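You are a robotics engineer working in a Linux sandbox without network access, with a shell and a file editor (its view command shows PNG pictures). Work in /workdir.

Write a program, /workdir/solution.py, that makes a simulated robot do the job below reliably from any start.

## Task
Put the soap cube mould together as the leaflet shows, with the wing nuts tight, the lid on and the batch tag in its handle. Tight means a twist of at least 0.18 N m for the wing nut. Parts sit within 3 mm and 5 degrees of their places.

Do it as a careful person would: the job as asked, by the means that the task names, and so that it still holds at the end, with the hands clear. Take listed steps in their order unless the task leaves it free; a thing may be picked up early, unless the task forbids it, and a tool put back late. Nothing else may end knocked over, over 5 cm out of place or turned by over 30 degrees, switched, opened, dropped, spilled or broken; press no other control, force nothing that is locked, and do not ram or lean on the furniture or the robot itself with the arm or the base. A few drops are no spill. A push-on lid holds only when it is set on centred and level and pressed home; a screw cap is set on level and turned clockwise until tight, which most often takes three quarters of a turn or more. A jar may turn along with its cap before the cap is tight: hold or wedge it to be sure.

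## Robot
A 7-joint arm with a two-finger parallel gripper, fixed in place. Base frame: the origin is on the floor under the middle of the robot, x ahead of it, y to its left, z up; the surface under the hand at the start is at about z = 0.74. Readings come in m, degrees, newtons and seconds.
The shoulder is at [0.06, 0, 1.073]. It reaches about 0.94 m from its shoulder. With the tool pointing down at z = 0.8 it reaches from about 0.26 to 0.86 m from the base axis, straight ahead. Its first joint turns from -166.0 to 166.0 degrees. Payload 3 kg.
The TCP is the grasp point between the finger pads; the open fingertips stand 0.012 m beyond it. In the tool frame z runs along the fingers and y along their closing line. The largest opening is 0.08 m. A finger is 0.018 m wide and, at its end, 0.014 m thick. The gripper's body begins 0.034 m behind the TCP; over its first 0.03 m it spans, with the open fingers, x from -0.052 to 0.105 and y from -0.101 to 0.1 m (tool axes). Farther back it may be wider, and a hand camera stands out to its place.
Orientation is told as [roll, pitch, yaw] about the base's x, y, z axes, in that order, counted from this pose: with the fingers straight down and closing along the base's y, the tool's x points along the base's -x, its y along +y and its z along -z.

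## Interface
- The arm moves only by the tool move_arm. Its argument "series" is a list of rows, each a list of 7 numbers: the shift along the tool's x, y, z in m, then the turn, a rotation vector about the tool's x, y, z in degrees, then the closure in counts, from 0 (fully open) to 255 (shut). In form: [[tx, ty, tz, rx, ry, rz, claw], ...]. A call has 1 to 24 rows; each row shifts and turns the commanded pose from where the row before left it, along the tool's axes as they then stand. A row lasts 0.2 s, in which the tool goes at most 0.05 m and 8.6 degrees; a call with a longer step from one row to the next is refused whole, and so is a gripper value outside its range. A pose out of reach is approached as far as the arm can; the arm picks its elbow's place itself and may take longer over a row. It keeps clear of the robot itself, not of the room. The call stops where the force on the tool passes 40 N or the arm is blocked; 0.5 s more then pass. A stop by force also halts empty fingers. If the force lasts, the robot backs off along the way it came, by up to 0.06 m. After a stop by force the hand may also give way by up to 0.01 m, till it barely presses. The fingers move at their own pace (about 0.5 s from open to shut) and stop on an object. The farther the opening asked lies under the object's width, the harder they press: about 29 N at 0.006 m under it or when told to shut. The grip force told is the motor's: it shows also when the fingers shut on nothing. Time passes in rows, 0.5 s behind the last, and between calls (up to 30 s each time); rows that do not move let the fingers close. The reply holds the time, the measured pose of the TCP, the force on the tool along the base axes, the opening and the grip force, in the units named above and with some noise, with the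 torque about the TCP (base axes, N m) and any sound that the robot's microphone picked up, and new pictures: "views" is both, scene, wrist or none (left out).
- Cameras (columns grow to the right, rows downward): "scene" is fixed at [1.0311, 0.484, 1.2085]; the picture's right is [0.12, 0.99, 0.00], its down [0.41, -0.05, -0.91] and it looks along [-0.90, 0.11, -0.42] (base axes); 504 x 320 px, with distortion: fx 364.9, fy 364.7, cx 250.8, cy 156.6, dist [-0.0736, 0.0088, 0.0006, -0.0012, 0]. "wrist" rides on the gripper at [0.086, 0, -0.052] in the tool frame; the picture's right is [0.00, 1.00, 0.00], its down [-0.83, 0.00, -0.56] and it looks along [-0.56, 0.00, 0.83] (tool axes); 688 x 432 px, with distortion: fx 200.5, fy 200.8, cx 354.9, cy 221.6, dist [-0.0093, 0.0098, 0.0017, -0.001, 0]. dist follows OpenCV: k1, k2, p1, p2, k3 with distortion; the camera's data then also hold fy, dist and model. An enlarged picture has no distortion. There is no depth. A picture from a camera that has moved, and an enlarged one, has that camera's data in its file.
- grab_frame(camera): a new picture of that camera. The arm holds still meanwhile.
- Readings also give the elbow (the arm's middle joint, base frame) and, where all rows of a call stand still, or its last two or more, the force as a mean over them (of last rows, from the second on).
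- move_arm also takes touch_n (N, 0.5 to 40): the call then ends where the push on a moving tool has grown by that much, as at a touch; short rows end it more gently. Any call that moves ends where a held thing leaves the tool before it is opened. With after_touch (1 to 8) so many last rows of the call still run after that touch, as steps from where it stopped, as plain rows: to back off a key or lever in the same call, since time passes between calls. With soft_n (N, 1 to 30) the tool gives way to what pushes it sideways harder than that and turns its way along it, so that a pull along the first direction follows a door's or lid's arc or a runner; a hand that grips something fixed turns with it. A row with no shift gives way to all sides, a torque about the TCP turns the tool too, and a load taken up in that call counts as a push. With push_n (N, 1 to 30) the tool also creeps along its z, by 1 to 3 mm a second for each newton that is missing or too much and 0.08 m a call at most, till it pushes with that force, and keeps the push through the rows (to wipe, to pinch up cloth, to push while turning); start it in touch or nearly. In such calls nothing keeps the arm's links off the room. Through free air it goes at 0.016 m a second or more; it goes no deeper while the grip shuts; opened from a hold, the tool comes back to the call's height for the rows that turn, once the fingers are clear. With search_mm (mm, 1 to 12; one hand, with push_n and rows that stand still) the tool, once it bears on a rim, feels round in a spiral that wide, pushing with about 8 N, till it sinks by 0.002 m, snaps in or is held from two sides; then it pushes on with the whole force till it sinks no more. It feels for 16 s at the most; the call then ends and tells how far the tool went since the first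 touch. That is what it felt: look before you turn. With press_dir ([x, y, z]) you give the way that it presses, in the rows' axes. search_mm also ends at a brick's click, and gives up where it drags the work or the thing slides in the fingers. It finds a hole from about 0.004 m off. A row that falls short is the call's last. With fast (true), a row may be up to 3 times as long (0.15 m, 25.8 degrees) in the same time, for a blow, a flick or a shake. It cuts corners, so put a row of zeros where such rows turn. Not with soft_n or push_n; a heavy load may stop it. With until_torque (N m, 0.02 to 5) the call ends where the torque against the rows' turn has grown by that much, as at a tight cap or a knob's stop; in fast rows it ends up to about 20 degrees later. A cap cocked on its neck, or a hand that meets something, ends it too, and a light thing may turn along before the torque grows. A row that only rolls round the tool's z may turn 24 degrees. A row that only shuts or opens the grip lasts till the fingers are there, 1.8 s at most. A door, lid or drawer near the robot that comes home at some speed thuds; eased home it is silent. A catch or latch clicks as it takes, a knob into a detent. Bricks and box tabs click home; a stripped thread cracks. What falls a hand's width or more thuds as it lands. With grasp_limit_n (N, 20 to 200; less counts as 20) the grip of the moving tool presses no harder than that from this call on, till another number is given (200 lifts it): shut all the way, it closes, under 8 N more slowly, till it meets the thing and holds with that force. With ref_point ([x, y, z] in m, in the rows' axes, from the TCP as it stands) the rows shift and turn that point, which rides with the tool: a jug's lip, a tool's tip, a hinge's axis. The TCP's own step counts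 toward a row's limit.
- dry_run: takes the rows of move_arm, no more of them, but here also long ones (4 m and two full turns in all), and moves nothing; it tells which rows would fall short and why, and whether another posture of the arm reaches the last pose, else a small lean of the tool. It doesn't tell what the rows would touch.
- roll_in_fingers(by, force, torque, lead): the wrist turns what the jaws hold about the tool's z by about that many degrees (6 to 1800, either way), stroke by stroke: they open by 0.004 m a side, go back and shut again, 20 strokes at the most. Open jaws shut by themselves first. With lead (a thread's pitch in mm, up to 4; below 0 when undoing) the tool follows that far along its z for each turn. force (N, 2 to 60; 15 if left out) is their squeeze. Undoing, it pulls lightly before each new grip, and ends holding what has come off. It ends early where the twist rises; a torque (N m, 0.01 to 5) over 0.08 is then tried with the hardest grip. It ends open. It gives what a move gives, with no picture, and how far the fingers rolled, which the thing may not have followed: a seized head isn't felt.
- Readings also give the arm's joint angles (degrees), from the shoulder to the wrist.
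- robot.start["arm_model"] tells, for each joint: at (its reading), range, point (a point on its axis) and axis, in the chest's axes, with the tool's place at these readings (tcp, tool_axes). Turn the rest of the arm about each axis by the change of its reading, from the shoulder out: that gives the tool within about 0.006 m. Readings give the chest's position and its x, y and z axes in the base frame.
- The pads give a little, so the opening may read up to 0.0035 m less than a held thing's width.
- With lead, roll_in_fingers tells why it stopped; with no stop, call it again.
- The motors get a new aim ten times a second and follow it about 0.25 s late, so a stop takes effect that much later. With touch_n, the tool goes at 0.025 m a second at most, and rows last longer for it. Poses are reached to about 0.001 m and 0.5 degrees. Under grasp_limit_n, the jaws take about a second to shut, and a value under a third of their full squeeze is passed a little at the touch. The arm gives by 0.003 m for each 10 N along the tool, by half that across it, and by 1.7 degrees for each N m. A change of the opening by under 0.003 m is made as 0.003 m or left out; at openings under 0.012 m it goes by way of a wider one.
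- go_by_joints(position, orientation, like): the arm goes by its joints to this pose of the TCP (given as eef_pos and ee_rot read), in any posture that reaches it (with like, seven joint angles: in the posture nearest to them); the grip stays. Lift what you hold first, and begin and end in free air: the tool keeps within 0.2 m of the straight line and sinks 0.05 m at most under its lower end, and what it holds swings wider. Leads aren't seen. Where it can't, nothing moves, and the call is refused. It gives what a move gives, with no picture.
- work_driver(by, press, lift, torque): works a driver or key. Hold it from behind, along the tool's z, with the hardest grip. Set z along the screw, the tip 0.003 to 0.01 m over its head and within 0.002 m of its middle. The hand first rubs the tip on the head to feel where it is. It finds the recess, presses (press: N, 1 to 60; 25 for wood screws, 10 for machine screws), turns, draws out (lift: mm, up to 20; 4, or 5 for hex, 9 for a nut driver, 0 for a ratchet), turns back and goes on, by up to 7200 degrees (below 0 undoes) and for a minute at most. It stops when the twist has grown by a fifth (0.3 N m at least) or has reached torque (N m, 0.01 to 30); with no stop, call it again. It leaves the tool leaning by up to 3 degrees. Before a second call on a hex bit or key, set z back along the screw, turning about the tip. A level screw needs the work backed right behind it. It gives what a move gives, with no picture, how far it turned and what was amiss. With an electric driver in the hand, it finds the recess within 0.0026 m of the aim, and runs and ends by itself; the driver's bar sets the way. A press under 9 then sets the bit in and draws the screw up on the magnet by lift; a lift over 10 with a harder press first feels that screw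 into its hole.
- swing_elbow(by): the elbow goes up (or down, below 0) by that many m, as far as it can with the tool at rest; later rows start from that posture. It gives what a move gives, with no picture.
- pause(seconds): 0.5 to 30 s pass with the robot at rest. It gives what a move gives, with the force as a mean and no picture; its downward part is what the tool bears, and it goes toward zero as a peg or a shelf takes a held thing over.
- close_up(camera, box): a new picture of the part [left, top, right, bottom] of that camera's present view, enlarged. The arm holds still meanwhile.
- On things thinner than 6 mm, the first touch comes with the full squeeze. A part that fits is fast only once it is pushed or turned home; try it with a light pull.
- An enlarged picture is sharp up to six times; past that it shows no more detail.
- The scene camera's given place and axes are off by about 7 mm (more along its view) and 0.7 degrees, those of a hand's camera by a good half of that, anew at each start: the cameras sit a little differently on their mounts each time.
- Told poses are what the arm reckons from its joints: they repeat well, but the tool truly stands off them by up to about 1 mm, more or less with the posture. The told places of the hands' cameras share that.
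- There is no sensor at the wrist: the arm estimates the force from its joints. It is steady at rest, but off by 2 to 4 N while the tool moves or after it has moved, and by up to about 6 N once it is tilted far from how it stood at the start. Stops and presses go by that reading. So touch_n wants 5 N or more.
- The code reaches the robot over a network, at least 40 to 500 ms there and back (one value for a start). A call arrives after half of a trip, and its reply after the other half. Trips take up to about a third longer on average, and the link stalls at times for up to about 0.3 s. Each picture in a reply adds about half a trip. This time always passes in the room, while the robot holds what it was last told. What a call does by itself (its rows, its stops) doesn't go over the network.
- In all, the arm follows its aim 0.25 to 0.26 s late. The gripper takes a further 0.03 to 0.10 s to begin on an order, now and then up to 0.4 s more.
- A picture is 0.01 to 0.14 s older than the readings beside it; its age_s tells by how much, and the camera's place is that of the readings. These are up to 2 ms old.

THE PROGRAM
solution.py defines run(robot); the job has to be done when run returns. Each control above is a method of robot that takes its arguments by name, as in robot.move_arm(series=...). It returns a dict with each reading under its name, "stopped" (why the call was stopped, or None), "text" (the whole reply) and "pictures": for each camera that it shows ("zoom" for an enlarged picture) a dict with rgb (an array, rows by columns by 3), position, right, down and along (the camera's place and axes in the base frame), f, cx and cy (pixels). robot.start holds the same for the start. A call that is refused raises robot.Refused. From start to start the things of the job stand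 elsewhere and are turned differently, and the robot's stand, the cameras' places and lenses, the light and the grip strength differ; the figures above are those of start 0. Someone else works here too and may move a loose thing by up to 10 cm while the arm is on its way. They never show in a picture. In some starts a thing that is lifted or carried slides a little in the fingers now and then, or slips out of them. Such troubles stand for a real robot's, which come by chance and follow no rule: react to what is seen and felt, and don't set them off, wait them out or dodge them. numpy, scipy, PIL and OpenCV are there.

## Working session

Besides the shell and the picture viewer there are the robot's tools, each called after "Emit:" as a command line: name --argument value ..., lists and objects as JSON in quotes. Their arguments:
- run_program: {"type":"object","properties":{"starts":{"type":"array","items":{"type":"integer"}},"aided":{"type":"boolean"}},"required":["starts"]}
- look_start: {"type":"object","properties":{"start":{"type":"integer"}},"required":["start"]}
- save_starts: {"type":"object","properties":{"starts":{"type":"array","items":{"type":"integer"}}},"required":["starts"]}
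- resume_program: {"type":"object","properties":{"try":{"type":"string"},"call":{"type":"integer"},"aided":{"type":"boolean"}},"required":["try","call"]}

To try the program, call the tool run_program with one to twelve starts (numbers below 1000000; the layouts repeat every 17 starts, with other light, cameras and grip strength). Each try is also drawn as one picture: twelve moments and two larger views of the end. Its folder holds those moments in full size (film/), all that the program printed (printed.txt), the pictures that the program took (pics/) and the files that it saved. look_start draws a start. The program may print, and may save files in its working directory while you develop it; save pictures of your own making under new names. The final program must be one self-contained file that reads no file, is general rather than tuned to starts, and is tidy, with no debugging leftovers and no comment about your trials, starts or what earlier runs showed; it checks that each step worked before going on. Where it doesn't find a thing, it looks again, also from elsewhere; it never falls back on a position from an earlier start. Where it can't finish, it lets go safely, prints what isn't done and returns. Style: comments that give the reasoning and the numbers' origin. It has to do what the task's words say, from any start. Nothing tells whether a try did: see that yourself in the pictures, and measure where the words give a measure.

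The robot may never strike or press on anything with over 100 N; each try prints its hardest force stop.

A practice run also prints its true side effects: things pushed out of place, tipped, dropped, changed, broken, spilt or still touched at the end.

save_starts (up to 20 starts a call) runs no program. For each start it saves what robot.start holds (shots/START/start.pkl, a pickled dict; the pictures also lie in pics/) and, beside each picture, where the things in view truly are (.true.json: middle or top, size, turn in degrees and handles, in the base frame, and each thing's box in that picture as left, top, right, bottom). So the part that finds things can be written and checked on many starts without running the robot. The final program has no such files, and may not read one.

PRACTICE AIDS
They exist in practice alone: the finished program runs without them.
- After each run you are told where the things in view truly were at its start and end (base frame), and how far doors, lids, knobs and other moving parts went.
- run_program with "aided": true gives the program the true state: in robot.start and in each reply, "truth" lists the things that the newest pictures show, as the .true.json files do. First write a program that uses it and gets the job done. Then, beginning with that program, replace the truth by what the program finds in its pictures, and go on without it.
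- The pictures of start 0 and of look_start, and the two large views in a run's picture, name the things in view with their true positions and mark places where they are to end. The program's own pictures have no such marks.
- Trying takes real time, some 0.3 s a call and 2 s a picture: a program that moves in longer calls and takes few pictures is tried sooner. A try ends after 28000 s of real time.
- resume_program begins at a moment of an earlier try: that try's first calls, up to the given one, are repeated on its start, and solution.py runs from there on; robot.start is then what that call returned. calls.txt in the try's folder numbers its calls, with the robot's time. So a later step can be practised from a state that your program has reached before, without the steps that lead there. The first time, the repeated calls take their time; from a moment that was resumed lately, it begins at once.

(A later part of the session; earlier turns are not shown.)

```bash
cd /workdir && cat src/g_bench.py src/z_run.py
```

```text
# ------------------------------------------------------------------------------ keeping track of things

KIT = {LONG_WALL: 2, LID: 1, BAR: 2, TAG: 1, SHORT_DIVIDER: 4, SHORT_WALL: 2, LONG_DIVIDER: 2, NUT: 4}
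DROPPED_IN = [shape for shape in KIT if shape is not NUT]
# The kit is laid out along the base, mostly in front of it. The search takes in the table's whole length.
FIELD_MIDDLE, FIELD = shift(y=-0.05), (0.66, 0.32)


def levels_of(shape):
    """Where a part may stand, over the mat. A bar lies on its rests or on the other bar; any may be off the mat."""
    return (REST_HEIGHT, REST_HEIGHT + BAR_HEIGHT * MM, 0, -MAT_THICKNESS) if shape is BAR else (0, -MAT_THICKNESS)


class Bench:
    """What is known of the things on the table, and the looks that keep that up to date."""

    def __init__(self, arm):
        self.arm, self.base, self.mat = arm, None, None
        self.white = np.full(3, 160.0)  # a usual white, until the liner has been seen
        self.loose = []  # parts on the table, in the robot's frame
        self.built = []  # parts in the mould, in the base's frame
        self.fixtures = []  # the table, the mat, and the racks and rests on it
        self.snags = []  # where the fingers have met something
        self.moved_to = {}  # where the hand has left a fallen part of each kind
        self.table, self.ground, self.rounds = None, None, 0

    def mould(self, base=None):
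        base = self.base if base is None else base
        return [Part(BASE, base), *(Part(part.shape, base @ part.place) for part in self.built)]

    def outline(self):
        return apply(self.base, BASE.corners())

    def around(self, part=None):
        return [other for other in self.loose if other is not part] + self.mould()

    def obstacles(self):
        return self.fixtures + self.snags + self.around()

    def note_snag(self, tool, opening):
        """Keeps later plans from putting a finger where one has met something."""
        self.snags.append(Part(SNAG, tool @ shift(y=opening / 2 + 0.007)))

    def look_down(self, point, yaw, away=0.36):
        """A wide view from straight above a point, or none if the arm can't get there."""
        arm = self.arm
        try:
            arm.travel(arm.viewpoint(point, yaw, away, lean=20, slant=0))
        except Trouble:
            return []
        corners = [(i * 0.7 * away, j * 1.1 * away, 0) for i in (-1, 1) for j in (-1, 1)]
        return [arm.look(apply(standing(point, yaw), corners))]

    def find_base(self):
        """The scene camera says roughly where the base is; failing that, the hand camera looks where that one aims."""
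        arm = self.arm
        level = TABLE + MAT_THICKNESS + BASE_HEIGHT * MM
        in_reach, scene = shift(*arm.shoulder[:2], level), View(arm.lenses['scene'], arm.room_camera)
        aim = arm.bearing(scene.ground(scene.centre, level))
        overviews = (view for bearing in (aim - 10, aim - 35, aim)
                     for view in self.look_down(apply(in_reach @ turn('z', bearing), (0.6, 0, 0)), bearing, 0.42))
        for overview in itertools.chain([scene], overviews):
            # That camera aims at the base or a little to its left; farther left are the shelves.
            guesses = (guess for guess in LevelMap([overview], in_reach, (0.9, 0.9)).guesses(BASE, self.white, 0.2)
                       if -70 < wrap(arm.bearing(guess[:3, 3]) - aim) < 20)
            for guess in itertools.islice(guesses, 2):
                views = self.look_down(guess[:3, 3], arm.bearing(guess[:3, 3])) or [overview]
                for place in itertools.islice(LevelMap(views, guess, (0.25, 0.25)).guesses(BASE, self.white, 0.2), 1):
                    fit = fit_part(Part(BASE, place), views, spread=(0.01, 0.01, 0.01, 1, 1, 2),
                                   search=(0.008, 0.008, 0.012, 0, 0, 2))
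                    dbg('base', guess[:3, 3] * 1e3, yaw_of(guess), fit.place[:3, 3] * 1e3, yaw_of(fit.place), fit.support)
                    if fit.support > 0.6:
                        # Both ways round are alike; its y is taken to point away from the robot.
                        across = arm.bearing(place[:3, 3]) - 90
                        self.base = standing(fit.place[:3, 3], across + wrap(yaw_of(fit.place) - across, 180))
                        return
        raise Trouble('the base was not found')

    def calibrate(self):
        """Six views of the base, turned and leaning against each other, show how the hand camera sits."""
        arm, views = self.arm, []
        for yaw, lean, slant in ((0, 0, 20), (0, 20, 0), (90, -20, 42), (90, 0, 20), (180, 20, 0), (180, 0, 20)):
            with contextlib.suppress(Trouble):
                arm.travel(arm.viewpoint(self.base[:3, 3], yaw_of(self.base) + yaw, 0.26, lean, slant))
                views.append(arm.look(self.outline()))
        base, arm.mount = calibrate(views, self.base, arm.mount)
        self.base = upright(base)
        self.mat = raised(self.base, -BASE_HEIGHT * MM)
        arm.surroundings = [Part(SURROUNDINGS, self.mat)]
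        liner = apply(self.base, np.outer(np.linspace(-0.08, 0.08, 21), (1, 0, 0)))
        self.white = np.median([view.sample(view.project(liner)[None]) for view in views], axis=(0, 1, 2))
        fit = sight_base(arm.look_from_room(apply(self.base, 1.4 * BASE.corners())), self.base)
        dbg('room camera', mmdeg(to_step(inv(self.base) @ fit.place)), fit.support, self.white)
        if fit.support > 0.4:
            arm.room_camera = self.base @ inv(fit.place) @ arm.room_camera

    def find_mould(self):
        """Finds the mould again, which someone may have pushed. It is known by its long walls, if it has any."""
        looks = (self.look_down(self.base[:3, 3], yaw_of(self.base) + yaw, 0.4) for yaw in (90, 45, 135))
        views = next(filter(None, looks), [])
        marks = [part for part in self.built if part.shape is LONG_WALL] or [Part(BASE, np.eye(4))]
        chart = LevelMap(views, raised(self.base, TOP_FACES[marks[0].shape][0] * MM), (0.32, 0.28))
        places = itertools.islice(chart.guesses(marks[0].shape, self.white), 3)
        guesses = [place @ way @ inv(mark.place) for place in places for way in BOTH_WAYS for mark in marks]
        spread, search = (0.005, 0.005, 0.001, 0.15, 0.15, 2), (0.008, 0.008, 0, 0, 0, 2)
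        fits = [Fit(views, [Freedom(self.mould(base), spread, search)])
                for base in [self.base, *guesses] if abs(wrap(yaw_of(base) - yaw_of(self.base))) < 90]
        best = max(fits, key=lambda fit: fit.support)
        dbg('  mould again', mmdeg(to_step(inv(self.base) @ best.place)), [round(fit.support, 2) for fit in fits])
        if best.support < 0.4:
            raise Trouble('the mould was not found again')
        self.base = standing((*best.place[:2, 3], self.base[2, 3]), yaw_of(best.place))

    def look_round(self):
        """A row of views along the table. Every other round is taken from between and beyond the last one's places."""
        self.rounds += 1
        if self.rounds % 2:
            xs, y = (-0.36, -0.18, 0, 0.18, 0.36), -0.07
        else:
            xs, y = (-0.42, -0.27, -0.09, 0.09, 0.27, 0.45), -0.11
        return [view for x in xs for view in self.look_down(apply(self.mat, (x, y, 0)), yaw_of(self.mat) + 90)]

    def missing(self, shape):
        return KIT[shape] - sum(part.shape is shape for part in self.built + self.loose)

    def inset(self, point):
        """How far a point lies within the table's edges and before the leaflet, which stands 70 mm behind the base."""
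        x, y, _ = apply(inv(self.mat), point)
        return min(0.62 - abs(x), 0.16 - y, apply(inv(self.table.place), point)[1])

    def on_table(self, point):
        return self.inset(point) > 0

    def find_standing(self, shape, views):
        for level in levels_of(shape):
            floor = raised(self.mat @ FIELD_MIDDLE, level)
            yield from find_parts(shape, views, floor, FIELD, self.white, self.around())

    def find_lying(self, shape, views):
        """The boxes in which a part may lie any way round, the likeliest first."""
        yield from Silhouettes(shape, views, self.white, self.around()).places()

    def is_still_there(self, part, views):
        return part.fallen or fit_standing(part, nearest_views(views, part.place, 2), self.around(part)).support > 0.5

    def first_survey(self):
        """Finds the parts as they were laid out, and with them their racks and rests."""
        views = self.look_round()
        mat, self.table = find_mat_and_table(views, self.mat @ FIELD_MIDDLE, FIELD, self.white)
        self.fixtures = [mat, self.table]
        for shape in DROPPED_IN:
            for part in itertools.islice(self.find_standing(shape, views), KIT[shape]):
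                self.loose.append(part)
                foot = raised(part.place, self.mat[2, 3] - part.place[2, 3])
                if shape in RACKS:
                    self.fixtures.append(Part(RACKS[shape], foot))
                elif shape is BAR:
                    self.fixtures += [Part(BAR_REST, foot @ shift(x)) for x in (-0.04, 0.04)]
        dbg('survey', len(views), 'views, missing', [shape.name for shape in KIT if self.missing(shape)])
        if any(map(self.missing, DROPPED_IN)):
            self.survey()

    def survey(self, with_nuts=False):
        """Checks the known parts and searches for the others. Nuts are only looked for once they are wanted."""
        views = []
        for _ in range(2):
            views += self.look_round()
            self.follow_mat(views)
            self.loose = [part for part in self.loose if part.shape is not NUT and self.is_still_there(part, views)]
            for shape in filter(self.missing, DROPPED_IN):
                self.search(shape, views)
            if with_nuts:
                self.search_nuts(views)
            dbg('survey', len(views), 'views, missing', [shape.name for shape in KIT if self.missing(shape)])
            if not any(map(self.missing, KIT if with_nuts else DROPPED_IN)):
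                return

    def search(self, shape, views):
        """Looks closely wherever a missing part may be: where one seems to stand, where the hand left it, where
        there is most of its colour, and at the mould, on whose walls a wall's colour doesn't show."""
        stands = [part.middle() for part in itertools.islice(self.find_standing(shape, views), self.missing(shape))]
        coloured = (Part(shape, box).middle() for box in self.find_lying(shape, views))
        seen, doubtful = [], []
        for spot in [*stands, *self.moved_to.pop(shape, []), *itertools.islice(coloured, 12), self.base[:3, 3]]:
            unseen = all(np.linalg.norm((spot - other)[:2]) > 0.06 for other in seen)
            if unseen and self.missing(shape) and self.on_table(spot):
                seen.append(spot)
                part, support = self.measure(shape, spot)
                # A true fit finds 0.7 of the edges or more, unless other things cover much; a false one up to 0.6.
                if support > 0.68:
                    self.loose.append(part)
                elif support > 0.55:
                    doubtful.append((support, part))
        if doubtful and self.missing(shape):
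            self.loose.append(max(doubtful, key=lambda entry: entry[0])[1])

    def measure(self, shape, spot):
        """The part near a spot, however it lies, and the support that views from three sides give it."""
        arm, views = self.arm, []
        arm.jaws(arm.WIDEST)
        for side, lean, slant in ((-60, 0, 28), (0, 15, 5), (60, 0, 28)):
            with contextlib.suppress(Trouble):
                arm.travel(arm.viewpoint(spot, arm.bearing(spot) + side, 0.3, lean, slant))
                views.append(arm.look(spot + 0.15 * np.r_[np.eye(3)[:2], -np.eye(3)[:2]]))
        if len(views) < 2:
            return None, 0
        self.follow_mat(views)
        # Seen edge on, a plate that stands shows little colour. The leaflet shows much of every part's.
        stands = (part.place for part in self.find_standing(shape, views) if np.linalg.norm(part.middle() - spot) < 0.1)
        lies = (box for box in self.find_lying(shape, views) if self.on_table(Part(shape, box).middle()))
        boxes = [*itertools.islice(stands, 1), *itertools.islice(lies, 4)]
        if not boxes:
            return None, 0
        fit = fit_fallen(shape, boxes, views, self.white, self.around())
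        on_grooves = shape is LONG_WALL and fit.place[2, 1] > 0.7 and fit.support > 0.6
        place = self.tell_top(fit.place) if on_grooves else fit.place
        sunk = min(0, Part(shape, place).gap_to(self.fixtures[:2]))
        part, support = Part(shape, raised(place, -sunk), fallen=True), fit.support
        # Where it stands on its foot, or a plate in its rack, a fit that knows this is the finer one.
        level = self.mat[2, 3] + min(levels_of(shape), key=lambda level: abs(self.mat[2, 3] + level - part.place[2, 3]))
        racked = any(rack.shape is RACKS.get(shape) and distance(rack.place, part.place) < 0.012
                     for rack in self.fixtures)
        if tilt_of(part.place) < 5 and abs(level - part.place[2, 3]) < 0.004 and (racked or shape not in RACKS):
            foot = standing((*part.place[:2, 3], level), yaw_of(part.place))
            fit = fit_standing(Part(shape, foot), views, self.around())
            if fit.support > support - 0.07:
                part, support = Part(shape, upright(fit.place)), max(fit.support, support)
        dbg('  measured', shape.name, 'near', spot * 1e3, 'at', part.middle() * 1e3, 'tilt', tilt_of(part.place), 'yaw', yaw_of(part.place), 'fallen', part.fallen, support)
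        return (None, 0) if part.is_among(self.around()) else (part, support)

    def tell_top(self, place):
        """A long wall that lies on its grooves shows only from the side which edge has their wider mouths."""
        arm, wall = self.arm, Part(LONG_WALL, place)
        outward = arm.bearing(wall.middle())
        arm.travel(arm.viewpoint(wall.middle(), outward + wrap(yaw_of(place) + 90 - outward, 180), 0.27, slant=45))
        view = arm.look(apply(place, LONG_WALL.corners() * (0.6, 1, 1)))
        seen = fit_fallen(LONG_WALL, [place], [view], self.white, self.around()).place
        dbg('  top', seen[:3, 2] @ place[:3, 2], seen[2, 1])
        flipped = place @ LONG_WALL.middle @ turn('y', 180) @ inv(LONG_WALL.middle)
        return place if seen[:3, 2] @ place[:3, 2] > 0 else flipped

    def follow_mat(self, views):
        """The mat can slide with all that is on it, which its racks show."""
        racks = [part for part in self.fixtures if part.shape in RACKS.values()]
        if racks:
            slide = Freedom(racks, (0.004, 0.004, 0, 0, 0, 0.7), (0.01, 0.01, 0, 0, 0, 1.5))
            if Fit(views, [slide], self.around()).support > 0.4:
                dbg('  mat', mmdeg(slide.step))
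                self.mat = slide.motion @ self.mat
                for part in self.fixtures + self.loose:
                    part.place = part.place if part is self.table else slide.motion @ part.place

    def grounds(self):
        """The heights of all that a part may lie on: table, mat, rests, racks, base, dividers, walls and bars."""
        on_base = BASE_HEIGHT + np.array([LINER, LINER + DIVIDER_HEIGHT, WALL_HEIGHT, WALL_HEIGHT + BAR_HEIGHT])
        return self.mat[2, 3] + np.r_[-MAT_THICKNESS, 0, REST_HEIGHT, RACK_HEIGHT, on_base * MM]

    def search_nuts(self, views):
        self.ground = Ground(views, self.mat @ FIELD_MIDDLE, FIELD, self.white, self.around())
        spots = list(filter(self.on_table, self.ground.spots))[:7]
        dbg('spots', *[apply(inv(self.base), spot)[:2].round(3) * 1e3 for spot in spots])
        spots = (spot for spot in spots if not any(part.stands_over(spot, 0.008) for part in self.loose))
        for nut in itertools.islice(filter(None, map(self.measure_nut, spots)), self.missing(NUT)):
            self.loose.append(nut)

    def measure_nut(self, spot, levels=None):
        """The nut at this spot, from two views 40 degrees apart; None if there is none."""
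        arm, views = self.arm, []
        for side in (-45, 45):
            arm.travel(arm.viewpoint(spot, arm.bearing(spot) + side, 0.28, slant=28))
            views.append(arm.look(spot + 0.035 * np.r_[np.eye(3), -np.eye(3)]))
        if levels is None:
            levels = self.mat[2, 3] - np.array([1, 0.5, 0]) * MAT_THICKNESS
        fit = fit_nut(views, spot, levels, self.around())
        dbg('  nut', fit.place[:3, 3] * 1e3, 'tilt', tilt_of(fit.place), 'xtilt', np.degrees(np.arcsin(fit.place[2, 0])), 'yaw', yaw_of(fit.place), 'low', apply(fit.place, NUT_HULL)[:, 2].min() * 1e3, fit.support)
        return Part(NUT, fit.place) if fit.support > 0.6 else None

    def look_at_mould(self, part):
        """Both cameras on the mould and one more part; each sees well across the other's line of sight."""
        points = np.concatenate([self.outline(), part.corners()])
        return [self.arm.look(points), self.arm.look_from_room(points)]

    def fit_mould(self, views, freedom, least):
        """Fits the mould and one more part together, so that the cameras' errors cancel between them."""
        mould = self.mould()
        freedoms = [Freedom(mould, (0.003, 0.003, 0.001, 0.15, 0.15, 1), (0.004, 0.004, 0, 0, 0, 1))]
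        freedoms += [Freedom(mould + freedom.parts, (MM, MM, MM, 0.15, 0.15, 0.15), view=view) for view in views[1:]]
        # Built parts have some 0.6 mm of play.
        freedoms += [Freedom([part], (0.3 * MM, 0.3 * MM, 0, 0, 0, 0.12)) for part in mould[1:]]
        fit = Fit(views, [*freedoms, freedom])
        dbg('  mould', mmdeg(freedoms[0].step), fit.support_of(mould), '| part', mmdeg(freedom.step), fit.support_of(freedom.parts), fit.found(freedom.parts)[1])
        if fit.support_of(mould) < least:
            raise Trouble('the mould is not where it was')
        return fit

    def see(self, views, guesses, least=0.35):
        """The base and one more part as the hand camera sees them, and that part's support.

        The first guess at the part is the usual one. Another is only believed where it explains clearly more edges,
        and no smaller a share of its own: from the side, a divider that is too high lines up with the one behind it.
        What is found of the mould is kept, except for its height and level, which are calibrated.
        """
        best, merit, support = None, 0, 0
        for count, guess in enumerate(guesses):
            if count > 1 and support > 0.65:
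                break
            fit = self.fit_mould(views, guess, least)
            its_merit, its_support = fit.merit_of(guess.parts), fit.support_of(guess.parts)
            if best is None or its_merit > 1.1 * merit + 1.3 and its_support > support - 0.02:
                best, merit, support = fit, its_merit, its_support
        base = best.place
        for part, seen in zip(self.built, best.parts[1:]):
            part.place = inv(base) @ best.place_of(seen)
        self.base = standing((*base[:2, 3], self.base[2, 3]), yaw_of(base))
        return base, best.place_of(best.parts[-1]), support

    def bring(self, shape, in_hand, place):
        """Brings a held part to this place in the base's frame, wherever the mould is by now, and sees both."""
        arm = self.arm
        arm.travel(arm.within_reach(self.base @ place @ inv(in_hand)))
        # In its place the mould shows 0.8 of its edges or more, until the lid is on; shifted along itself, up to 0.7.
        with contextlib.suppress(Trouble):
            return self.see_in_hand(shape, in_hand, least=0.4 if shape in (LID, TAG) else 0.75)
        self.find_mould()
        arm.travel(arm.within_reach(self.base @ place @ inv(in_hand)))
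        return self.see_in_hand(shape, in_hand)

    def see_in_hand(self, shape, in_hand, least=0.35):
        """The base as the hand camera sees it, and the held part's pose in the tool's frame; it may have slid."""
        views = self.look_at_mould(Part(shape, self.arm.tool @ in_hand))
        tool = views[0].tool
        gripped = Freedom([Part(shape, tool @ in_hand)], (0.7 * MM, 0.7 * MM, 0.7 * MM, 0.5, 0.4, 0.5), pivot=tool)
        slid = [Freedom([Part(shape, tool @ turn('y', swivel) @ in_hand)], (0.006, 0.7 * MM, 0.006, 0.5, 5, 0.5),
                        (0.01, 0, 0.01, 0, 8, 0), tool) for swivel in (0, 14, -14, 28, -28)]
        base, place, support = self.see(views, [gripped, *slid], least)
        if support < 0.45:
            raise Trouble(f'the {shape.name} is not seen in the hand')
        return base, inv(tool) @ place

    def see_in_seat(self, seat):
        """The part in a seat, in the base's frame; None if the seat is empty. It may be home, or hang in its guides."""
        target = self.base @ self.target(seat)
        seated = Freedom([Part(seat.shape, target)], (MM, MM, MM, 0.7, 0.7, 0.5))
        swivel = np.degrees(0.012 / seat.shape.size[0])
        spread, search = (MM, MM, 0.006, 0.7, swivel, 0.5), (0, 0, 0.006, 0, swivel, 0)
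        hanging = [Freedom([Part(seat.shape, raised(target, height))], spread, search)
                   for height in np.arange(0.004, seat.entry, 0.012)]
        base, place, support = self.see(self.look_at_mould(seated.parts[0]), [seated, *hanging])
        dbg('  in seat', mmdeg(to_step(inv(base @ seat.place) @ place)), support)
        # The edges of other parts give an empty seat a support of up to 0.45, and of up to 0.6 over it.
        home = seat.height_of(inv(base) @ place) < 0.003
        return Part(seat.shape, inv(base) @ place) if support > (0.55 if home else 0.66) else None

    def target(self, seat):
        """The seat on the base, with each of its ends carried along by the guide that is nearest to it."""
        guides = [part for part in self.built if part.shape is seat.guide]
        if not guides:
            return seat.place
        ends = apply(seat.place, seat.ends)
        for end in ends:
            guide = min(guides, key=lambda part: np.linalg.norm(part.seat[:3, 3] - end))
            end[:] = apply(guide.place @ inv(guide.seat), end)
        return standing((*ends.mean(axis=0)[:2], seat.place[2, 3]), heading(ends[1] - ends[0]))


# ------------------------------------------------------------------------------------------- the job

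TRIES = 8  # at one seat, each after a new look at everything


def let_go(arm):
    """Puts what the hand holds back where it came from, and takes the hand up."""
    if arm.load is not None:
        taken_at, _ = arm.load
        if arm.opening > 0.5 * MM:
            with contextlib.suppress(Trouble):
                arm.travel(arm.overhead(taken_at), taken_at)
                if not arm.move(arm.within_reach(raised(taken_at, 0.025)), touch_n=15):
                    arm.move(raised(taken_at, -0.003), speed=0.02, touch_n=8)
        arm.release()
    if arm.aim[2, 3] < TABLE + 0.12:
        arm.move(arm.within_reach(arm.aim @ shift(z=-0.025)), speed=0.06)
    arm.rise()


def work(arm, bench, todo):
    builder, nut_fitter = Builder(arm, bench), NutFitter(arm, bench)
    failures = 0
    while todo:
        seat = todo[0]
        try:
            if bench.table is None:
                bench.find_base()
                bench.calibrate()
                bench.first_survey()
            elif failures:
                let_go(arm)
                bench.find_mould()
            dbg(save_state(arm, bench, todo))
            (nut_fitter if seat.shape is NUT else builder).put_in(seat, again=failures > 0)
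        except Trouble as trouble:
            failures += 1
            if failures >= TRIES:
                raise
            print(f'{trouble}; looking again')
        else:
            failures = 0
            arm.barred.clear()
            bench.snags.clear()
            todo.pop(0)


def run(robot):
    arm = Arm(robot)
    bench = Bench(arm)
    todo = [*WALLS_AND_DIVIDERS, *BARS, *NUTS, *LID_AND_TAG]
    try:
        arm.unhook()
        work(arm, bench, todo)
    except Exception as trouble:  # whatever it is, the hand still has to let go safely
        dbg(_tb.format_exc()[-900:] if not isinstance(trouble, Trouble) else '')
        print(f'Stopped: {trouble}. Not done: {", ".join(seat.shape.name for seat in todo)}.')
    with contextlib.suppress(Trouble):
        let_go(arm)
```

```bash
cd /workdir && cat src/h_build.py; grep -n "SURROUNDINGS" -A12 src/b_shapes.py | head -60
```

```text
# ------------------------------------------------------------------------- parts that drop into place

class Builder:
    """Takes the parts that drop into their seats, and puts them there."""
    TOUCH = 10       # N; the force reading wanders by up to 4 N in a move
    HOME = 2.2 * MM  # the task allows 3 mm, and the height of a part's end is measured to about 0.8 mm
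    # A part that catches is lifted a little and let down again, off by these (mm, mm, degrees). The arm
    # meets a pose to about 0.5 mm, which is about the play; along a thin plate the cameras can be 1.5 mm off.
    NUDGES = np.concatenate([size * np.array((
        (0, 0, 0), (0, 0, 0), (0, 0, 0), (0, 1, 0), (0, -1, 0), (1, 0, 0), (-1, 0, 0), (0, 0, 0.6), (0, 0, -0.6),
        (1, 1, 0), (-1, -1, 0), (1, -1, 0), (-1, 1, 0))) for size in ((0.7, 0.7, 0.7), (1.6, 1, 1))])
    # On the studs' ledge a part has 1.1 mm of play, twice that under it. Slid to and fro (mm along it, across it
    # and down, at 3 N a mm) it finds the way; the grip's give takes up half of such a stroke.
    ZIGZAG = ((0, 0, -1), (0, 2.5, -2), (0, -2.5, -2.5), (1.5, 2.5, -3), (1.5, -2.5, -3.5), (-1.5, 2.5, -4),
              (-1.5, -2.5, -4.5), (0, 0, -5))

    def __init__(self, arm, bench):
        self.arm, self.bench = arm, bench
        self.doubted = set()  # the kinds of part that seemed shifted, and have been searched for since

    def put_in(self, seat, again):
        """On a second try the seat is looked at first: the part may have slipped out of the fingers over it."""
        arm, bench = self.arm, self.bench
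        part = None
        if again:
            at_seat = max((bench.base @ seat.place @ way @ DOWN for way in BOTH_WAYS), key=arm.wrist_room)
            arm.travel(arm.overhead(at_seat))
            part = self.take_home(seat, bench.see_in_seat(seat))
            if part is None:
                bench.survey()
        part = part or self.take_home(seat, self.fetch(seat))
        if part is None:
            raise Trouble(f'the {seat.shape.name} has not stayed in its seat')
        foot = standing((*part.place[:2, 3], seat.place[2, 3]), yaw_of(part.place))
        bench.built.append(Part(seat.shape, foot, seat.place))

    def take_home(self, seat, seen):
        """Grips a part that is seen to hang in its guides, and takes it the rest of the way.

        Returns it once it is home; None if there is none to be had there.
        """
        arm, bench = self.arm, self.bench
        for _ in range(4):
            if seen is None or seat.height_of(seen.place) < self.HOME:
                return seen
            part = Part(seat.shape, bench.base @ seen.place, fallen=True)
            target = bench.base @ bench.target(seat)
            planned = plan(arm, part, HOLDS[seat.shape], target, BOTH_WAYS[:1], 0, bench.obstacles())
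            if not planned:
                return None
            grasp, way = planned
            dbg('===== again', seat.shape.name, 'grasp', round(grasp.along * 1e3), grasp.pitch, grasp.roll, grasp.height * 1e3)
            self.close_on(part, grasp)
            if not arm.holds(grasp.width):
                arm.release()
                return None
            seen = self.insert(seat, way, *bench.see_in_hand(seat.shape, inv(grasp.tool)))
        raise Trouble(f'the {seat.shape.name} hangs in its guides')

    def fetch(self, seat):
        """Takes a part from the table to its seat. Returns what is seen in the seat afterwards."""
        bench = self.bench
        if seat.shape is LONG_WALL:
            self.make_room()
        # The fingers that reach past a bar's foot come to stand on the short wall, so it may be let go 7 mm early.
        target = raised(bench.base @ bench.target(seat), 0.007 if seat.shape is BAR else 0)

        def effort(part):
            """The upper of two goes first, then a fallen one, then one that needn't turn round, then the nearest."""
            swing = min(abs(wrap(yaw_of(target @ way) - yaw_of(part.place))) for way in seat.ways)
            on_top = any(other.stands_over(part.middle(), 0) and other.middle()[2] < part.middle()[2] for other in like)
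            return not on_top, not part.fallen, swing > 120, distance(part.place, target)

        like = [part for part in bench.loose if part.shape is seat.shape]
        if not like:
            raise Trouble(f'no {seat.shape.name} was found')
        part = min(like, key=effort)
        bench.loose.remove(part)
        hold, moves = HOLDS[seat.shape], 0
        while not (planned := plan(self.arm, part, hold, target, seat.ways, seat.entry, bench.obstacles())):
            moves += 1
            if moves > 4:
                raise Trouble(f'no grasp on the {seat.shape.name} serves at its seat')
            part = self.rearrange(part)
        grasp, way = planned
        dbg('=====', seat.shape.name, 'grasp', round(grasp.along * 1e3), grasp.pitch, grasp.roll, grasp.height * 1e3, 'yaw', round(tool_yaw(grasp.at(part))), 'way', yaw_of(way), 'fallen' * part.fallen, 't', self.arm.reply['t'])
        self.take(part, grasp)
        over_seat = raised(bench.target(seat), seat.entry + 0.02) @ way
        return self.insert(seat, way, *bench.bring(seat.shape, inv(grasp.tool), over_seat))

    def make_room(self):
        """Beside a standing wall the hand can't get down to a bar, so such a bar is first laid across the other one."""
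        arm, bench = self.arm, self.bench
        walls = [Part(seat.shape, bench.base @ seat.place) for seat in WALLS_AND_DIVIDERS if seat.shape is LONG_WALL]
        bars = [part for part in bench.loose if part.shape is BAR]
        shut_in = [bar for bar in bars if not any(grasps_on(arm, bar, HOLDS[BAR], walls))]
        if len(shut_in) != 1 or len(bars) != 2:
            return
        bar, lower = shut_in[0], next(part for part in bars if part not in shut_in)
        # 7 mm off the middle, it is still well balanced, and the fingers pass the lower bar nearer to its own middle.
        target = lower.place @ shift(z=BAR_HEIGHT * MM) @ turn('z', 90) @ shift(0.007)
        bench.loose.remove(bar)
        planned = not lower.fallen and plan(arm, bar, HOLDS[BAR], target, BOTH_WAYS, 0, bench.obstacles())
        if not planned:
            bench.loose.append(self.rearrange(bar))
            return
        grasp, way = planned
        dbg('===== make room', round(grasp.along * 1e3), grasp.pitch, grasp.roll, grasp.height * 1e3)
        self.take(bar, grasp)
        tool = target @ way @ grasp.tool
        arm.travel(raised(tool, 0.015))
        if not arm.holds(grasp.width):
            raise Trouble('a clamp bar has slipped out of the fingers')
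        arm.move(raised(tool, -2 * MM), speed=0.025, touch_n=6)
        arm.release()
        bench.loose.append(Part(BAR, target @ way))

    def plan_lay_out(self, part):
        """How to take a part as it lies to the free end of the table.

        Lying on a face, it can only be pinched by its edges. It is left with its top over the table's edge, where
        the fingers get at both faces. A wall, bar or lid that is the right way up is set on its foot. Any other
        is let go leaning by 30 degrees, so that it falls on a face.
        Returns the part as a box, the grasp, the tool's pose for setting it down, and whether it is then slid out.
        """
        bench, shape = self.bench, part.shape
        for quarter, box, hold in boxes_of(part):
            on_face = quarter[2, 1] == 1 and shape is not BAR
            stays = on_face or quarter[2, 2] == 1 and shape not in RACKS
            yard = bench.table.place @ shift(max(0.07, box.shape.size[0] / 2 + 0.008), 0.035 if on_face else 0.09)
            if shape is LONG_WALL:
                # There are only 0.23 m between mat and counter, so it lies askew, with one end off the table.
                yard = bench.table.place @ standing((0.086, 0.006 if on_face else 0.025, 0), 7)
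            # The plan leaves 12 mm under the part, which may slide or swivel in the fingers.
            target = yard @ shift(z=0.012) @ (turn('z', 180) if stays else turn('x', -30))
            ways = BOTH_WAYS[:1] if on_face else BOTH_WAYS
            if planned := plan(self.arm, box, hold, target, ways, 0.03, bench.obstacles()):
                grasp, way = planned
                dbg('===== lay out', shape.name, 'on face', on_face, 'stays', stays, 'grasp', round(grasp.along * 1e3), grasp.pitch, grasp.roll, grasp.height * 1e3, 'yaw', round(tool_yaw(grasp.at(box))))
                return box, grasp, target @ way @ grasp.tool, on_face and shape is not LONG_WALL
        return None

    def lay_out(self, box, grasp, setting, slide_out):
        arm, bench = self.arm, self.bench
        self.take(box, grasp, by_edges=grasp.flat)
        arm.travel(raised(setting, 0.03), setting)
        arm.move(raised(setting, -0.018), speed=0.012, touch_n=6)
        dbg('  set down', mmdeg(to_step(inv(setting) @ arm.tool)), arm.force, arm.opening * 1e3)
        arm.move(raised(arm.aim, MM))  # or the fingertips would scrape the table as they open
        arm.release()
        if slide_out:
            # Now that it lies flat, it is pinched afresh and slid out till its middle is 5 mm from the edge.
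            arm.move(raised(setting, -0.019), speed=0.006, touch_n=5)
            arm.move(raised(arm.aim, 0.5 * MM))
            arm.grip(grasp.opening, gently=True)
            dbg('  pinched', arm.opening * 1e3, arm.force, arm.tool[2, 3] * 1e3)
            arm.move(shift(*-0.03 * bench.table.place[:3, 1]) @ arm.aim, speed=0.03, rest=1)
            arm.release()
        arm.move(arm.aim @ shift(z=-0.03), speed=0.05)
        return (setting @ inv(grasp.tool))[:3, 3]

    def plan_drag(self, part):
        """The shortest slide that leaves a part level with room for a grasp, and the tool's pose on its top."""
        arm, bench, obstacles = self.arm, self.bench, self.bench.obstacles()
        _, box, hold = next(boxes_of(part))
        plain_hold = hold._replace(highers=hold.highers[-1:], rolls=(0,))
        dip = min(part.gap_to(obstacles), 0) - 2 * MM  # as measured, it may dip into what it lies on
        top = [apply(box.place, box.shape.size * (along, 0, 1)) for along in (0, 0.2, -0.2, 0.4, -0.4)]
        presses = [standing(point, yaw) @ turn('y', lean) @ shift(-np.sign(lean) * FINGER_SIDE, 0, FINGER_END) @ DOWN
                   for point, lean, yaw in itertools.product(top, (0, 12, -12, 24, -24, 36, -36), range(0, 360, 15))]
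        presses = [tool for tool in presses if hand_clear(tool, 0, obstacles, MM) and arm.reaches(tool)]
        ways = [turn('z', yaw_of(box.place) + way)[:3, 0] for way in range(0, 360, 15)]
        safe_inset = min(0.05, bench.inset(part.middle()) - 0.004)

        @functools.lru_cache(None)
        def lying(way, steps):
            return levelled(box.moved(0.004 * steps * ways[way]), bench.grounds(), obstacles)

        @functools.lru_cache(None)
        def passes(way, steps):
            slide = 0.004 * steps * ways[way]
            return not steps or (passes(way, steps - 1) and bench.inset(part.middle() + slide) > safe_inset
                                 and (part.moved(slide).gap_to(obstacles) > dip or lying(way, steps) is not None))

        def serves(way, steps):
            return (passes(way, steps) and lying(way, steps) is not None and is_borne(lying(way, steps), obstacles)
                    and any(grasps_on(arm, lying(way, steps), plain_hold, obstacles)))

        for least, way in itertools.product(range(3, 48, 2), range(len(ways))) if presses else ():
            if serves(way, least):
                # It goes up to 12 mm farther than it has to.
                steps = next(steps for steps in range(least + 3, 0, -1) if serves(way, steps))
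                slides = np.outer(np.linspace(0.004, 0.004 * steps, 5), ways[way])
                for tool in presses:
                    path = [shift(*slide) @ tool for slide in slides]
                    if all(hand_clear(each, 0, obstacles, MM) for each in path) and arm.reaches(path[-1]):
                        dbg('===== drag', part.shape.name, 'by', slides[-1] * 1e3, 'lean', tilt_of(tool @ DOWN), 'yaw', tool_yaw(tool), 'at', apply(inv(box.place), tool[:3, 3]) * 1e3)
                        return tool, slides[-1]
        return None

    def drag(self, tool, slide):
        """Slides a part along under the shut fingers, whose rubber holds it better than the ground does."""
        arm = self.arm
        arm.travel(arm.within_reach(raised(tool, 0.07)), tool)
        arm.jaws(0)
        arm.move(raised(tool, -0.005), speed=0.015, touch_n=6)
        dbg('  on top', mmdeg(to_step(inv(tool) @ arm.tool)), arm.force)
        arm.move(shift(*slide) @ arm.aim, speed=0.04, push_n=7)
        dbg('  dragged', (arm.tool[:3, 3] - tool[:3, 3]) * 1e3, arm.force)
        arm.aim = arm.tool
        arm.move(arm.within_reach(arm.aim @ shift(z=-0.04)), touch_n=self.TOUCH)

    def rearrange(self, part):
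        """Moves a part that no grasp takes to its seat as it lies. Returns it as it is found afterwards."""
        if planned := self.plan_lay_out(part):
            spot = self.lay_out(*planned)
        elif planned := self.plan_drag(part):
            self.drag(*planned)
            spot = part.middle() + planned[1]
        else:
            raise Trouble(f'the hand finds no room at the {part.shape.name}')
        self.bench.moved_to[part.shape] = [spot]
        found, support = self.bench.measure(part.shape, spot)
        if support < 0.6:
            raise Trouble(f'the {part.shape.name} is not where it was moved to')
        return found

    def look_again(self, part, grasp):
        """A last look, from over everything and beside the part: seen edge on, a plate doesn't show where it ends."""
        arm, tool = self.arm, grasp.at(part)
        above = raised(tool, self.bench.mat[2, 3] + 0.13 - tool[2, 3])
        lookouts = (shift(*side * part.place[:3, 1]) @ above for side in (-0.05, 0.05))
        arm.travel(arm.within_reach(min(lookouts, key=lambda each: abs(arm.spare_reach(each) - arm.EASY_SPARE))), tool)
        arm.jaws(0.05)
        fit = fit_standing(part, [arm.look(part.corners())], self.bench.around())
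        dbg('  part ', mmdeg(fit.freedoms[0].step), fit.support, fit.cross_support, len(fit.weights))
        shifted = fit.cross_support < 0.66 and part.shape not in self.doubted
        if shifted or fit.support < 0.6 or abs(wrap(yaw_of(fit.place) - yaw_of(part.place))) > 90:
            self.doubted.add(part.shape)
            raise Trouble(f'the {part.shape.name} is not where it was')
        part.place = upright(fit.place)

    def close_on(self, part, grasp, by_edges=False):
        """Grips a part. For a pinch by its edges the fingers go on by up to 4.5 mm, till they meet the ground."""
        arm, tool = self.arm, grasp.at(part)
        before = arm.within_reach(tool @ shift(z=-0.025))
        if part.fallen:
            arm.travel(arm.overhead(before), tool)
        arm.jaws(grasp.opening + (0 if grasp.flat else 0.08 * np.sin(np.radians(abs(grasp.roll)))))
        above = arm.within_reach(raised(before, 0.045))
        # The room round a fallen part is less well known, so there the whole way down ends at a touch.
        stopped = arm.move(above, before, **({'touch_n': 1.5 * self.TOUCH} if part.fallen else {}))
        if stopped or arm.move(tool, speed=0.025, touch_n=self.TOUCH, rest=1) and distance(arm.tool, tool) > 2 * MM:
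            self.bench.note_snag(tool, grasp.opening)
            raise Trouble(f'the fingers met something beside the {part.shape.name}')
        if by_edges:
            arm.move(arm.within_reach(tool @ shift(z=4.5 * MM)), speed=0.006, touch_n=5)
            dbg('  at ground', mmdeg(to_step(inv(tool) @ arm.tool)), arm.force)
        arm.grip(grasp.opening, gently=by_edges)

    def take(self, part, grasp, by_edges=False):
        """Grips a part and lifts it clear."""
        arm = self.arm
        if not part.fallen:
            self.look_again(part, grasp)
        self.close_on(part, grasp, by_edges)
        on_way_up = (part.moved((0, 0, z)) for z in np.arange(0.015, 0.06, 0.004))
        if part.fallen and any(lifted.gap_to(self.bench.mould()) < -2 * MM for lifted in on_way_up):
            # It lies partly under a bar, and is first drawn out.
            outward = turn('z', heading(part.middle() - self.bench.base[:3, 3]))[:3, 0]
            arm.move(arm.within_reach(shift(*0.04 * outward) @ raised(arm.aim, 0.003)), touch_n=self.TOUCH)
        # A plate comes out of its rack the way that it leans.
        tool = grasp.at(part)
        held = tool @ inv(grasp.tool)
        up = (held if part.shape in RACKS and tilt_of(held) < 20 else np.eye(4))[:3, 2]
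        arm.move(arm.within_reach(shift(*0.025 * up) @ arm.aim), speed=0.04)
        dbg('  lifted', arm.opening * 1e3, arm.force, arm.torque)
        if not arm.holds(grasp.width, 3 * MM if by_edges else 0):
            raise Trouble(f'the fingers missed the {part.shape.name}')
        if abs(tool[2, 1]) > 0.5:
            # The hand is turned upright before it goes over anything.
            arm.rise()
            arm.travel(arm.within_reach(tool_pose(arm.aim[:3, 3], tool_yaw(tool))))

    def insert(self, seat, way, base, in_hand):
        """Lowers the held part into its seat and lets go. Returns what is seen in the seat then.

        A part that catches at one end swivels between the pads under less force than the arm can feel.
        So it first goes slowly a little way into its guides, and goes on once both ends are seen to be in.
        """
        arm, bench = self.arm, self.bench

        def lowest():
            """How low the part can go, if fingers that reach past its foot are to keep off what it will stand on."""
            return 1.2 * MM - apply(inv(in_hand), FINGER_CORNERS)[:, 2].min()

        def tool_over(height, nudge):
            off = standing((nudge[0] * MM, nudge[1] * MM, max(height, lowest())), nudge[2])
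            return base @ bench.target(seat) @ off @ way @ inv(in_hand)

        def higher_end():
            return seat.height_of(inv(base) @ arm.tool @ in_hand)

        for nudge in self.NUDGES:
            height = min(higher_end(), seat.entry)
            inside = height < seat.past + 0.003
            start = min(height + 0.003, seat.past) if inside else height + 0.003
            arm.move(arm.within_reach(tool_over(start, nudge)), speed=0.06, touch_n=2 * self.TOUCH, rest=1)
            if inside:
                # A stop takes effect 0.25 s late, so the last of the way is slow.
                if not arm.move(tool_over(0.004, nudge), speed=0.025, touch_n=self.TOUCH):
                    arm.move(tool_over(-0.003, nudge), speed=0.01, touch_n=self.TOUCH)
            elif abs(height - seat.ledge) < 0.003:
                zigzag = (tool_over(seat.ledge + z * MM, np.add(nudge, (x, y, 0))) for x, y, z in self.ZIGZAG)
                arm.move(*zigzag, speed=0.007, rest=1)
            else:
                arm.move(tool_over(seat.past, nudge), speed=0.012, touch_n=self.TOUCH)
            base, in_hand = bench.see_in_hand(seat.shape, in_hand)
            dbg('  down ', nudge, mmdeg(to_step(inv(base @ bench.target(seat) @ way) @ arm.tool @ in_hand)), arm.force, 'lowest', lowest() * 1e3)
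            if higher_end() < max(lowest(), 0) + self.HOME:
                arm.release()
                arm.move(arm.within_reach(raised(arm.aim, 0.03)), arm.overhead(arm.aim), rest=1)
                return bench.see_in_seat(seat)
        arm.move(arm.within_reach(raised(arm.aim, seat.entry + 0.01 - higher_end())), speed=0.05)
        raise Trouble(f'the {seat.shape.name} would not go in')
241:SURROUNDINGS = Shape('surroundings', (0, 0, 0))
242:SURROUNDINGS.block((-2000, -600), (-2000, 2000), (-1000, 2000))
243:SURROUNDINGS.block((660, 2000), (-2000, 2000), (-1000, 55))
244:SURROUNDINGS.block((725, 2000), (-2000, 2000), (-1000, 2000))
245:SURROUNDINGS.solid([(x, y, z) for x in (-220, 260) for y, z in ((175, -9), (333, 265), (450, -9))])
246-FINGER_END, FINGER_SIDE = 12.3 * MM, 9.3 * MM  # from the TCP
247-FINGER_CORNERS = ((-FINGER_SIDE, 0, FINGER_END), (FINGER_SIDE, 0, FINGER_END))
248-
249-
250-@functools.lru_cache
251-def draw_hand(opening):
252-    """The fingers, the body and the camera on its stalk, in the tool's frame; the opening is in mm."""
253-    shape = Shape('hand', (0, 0, 0))
254-    inner = opening / 2
255-    for side in (-1, 1):
256-        shape.prism((-9.3, 9.3), (side * inner, side * (inner + 14.5)), (-7, 12.3))
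257-        shape.solid([(x, side * (inner + y), z)
```

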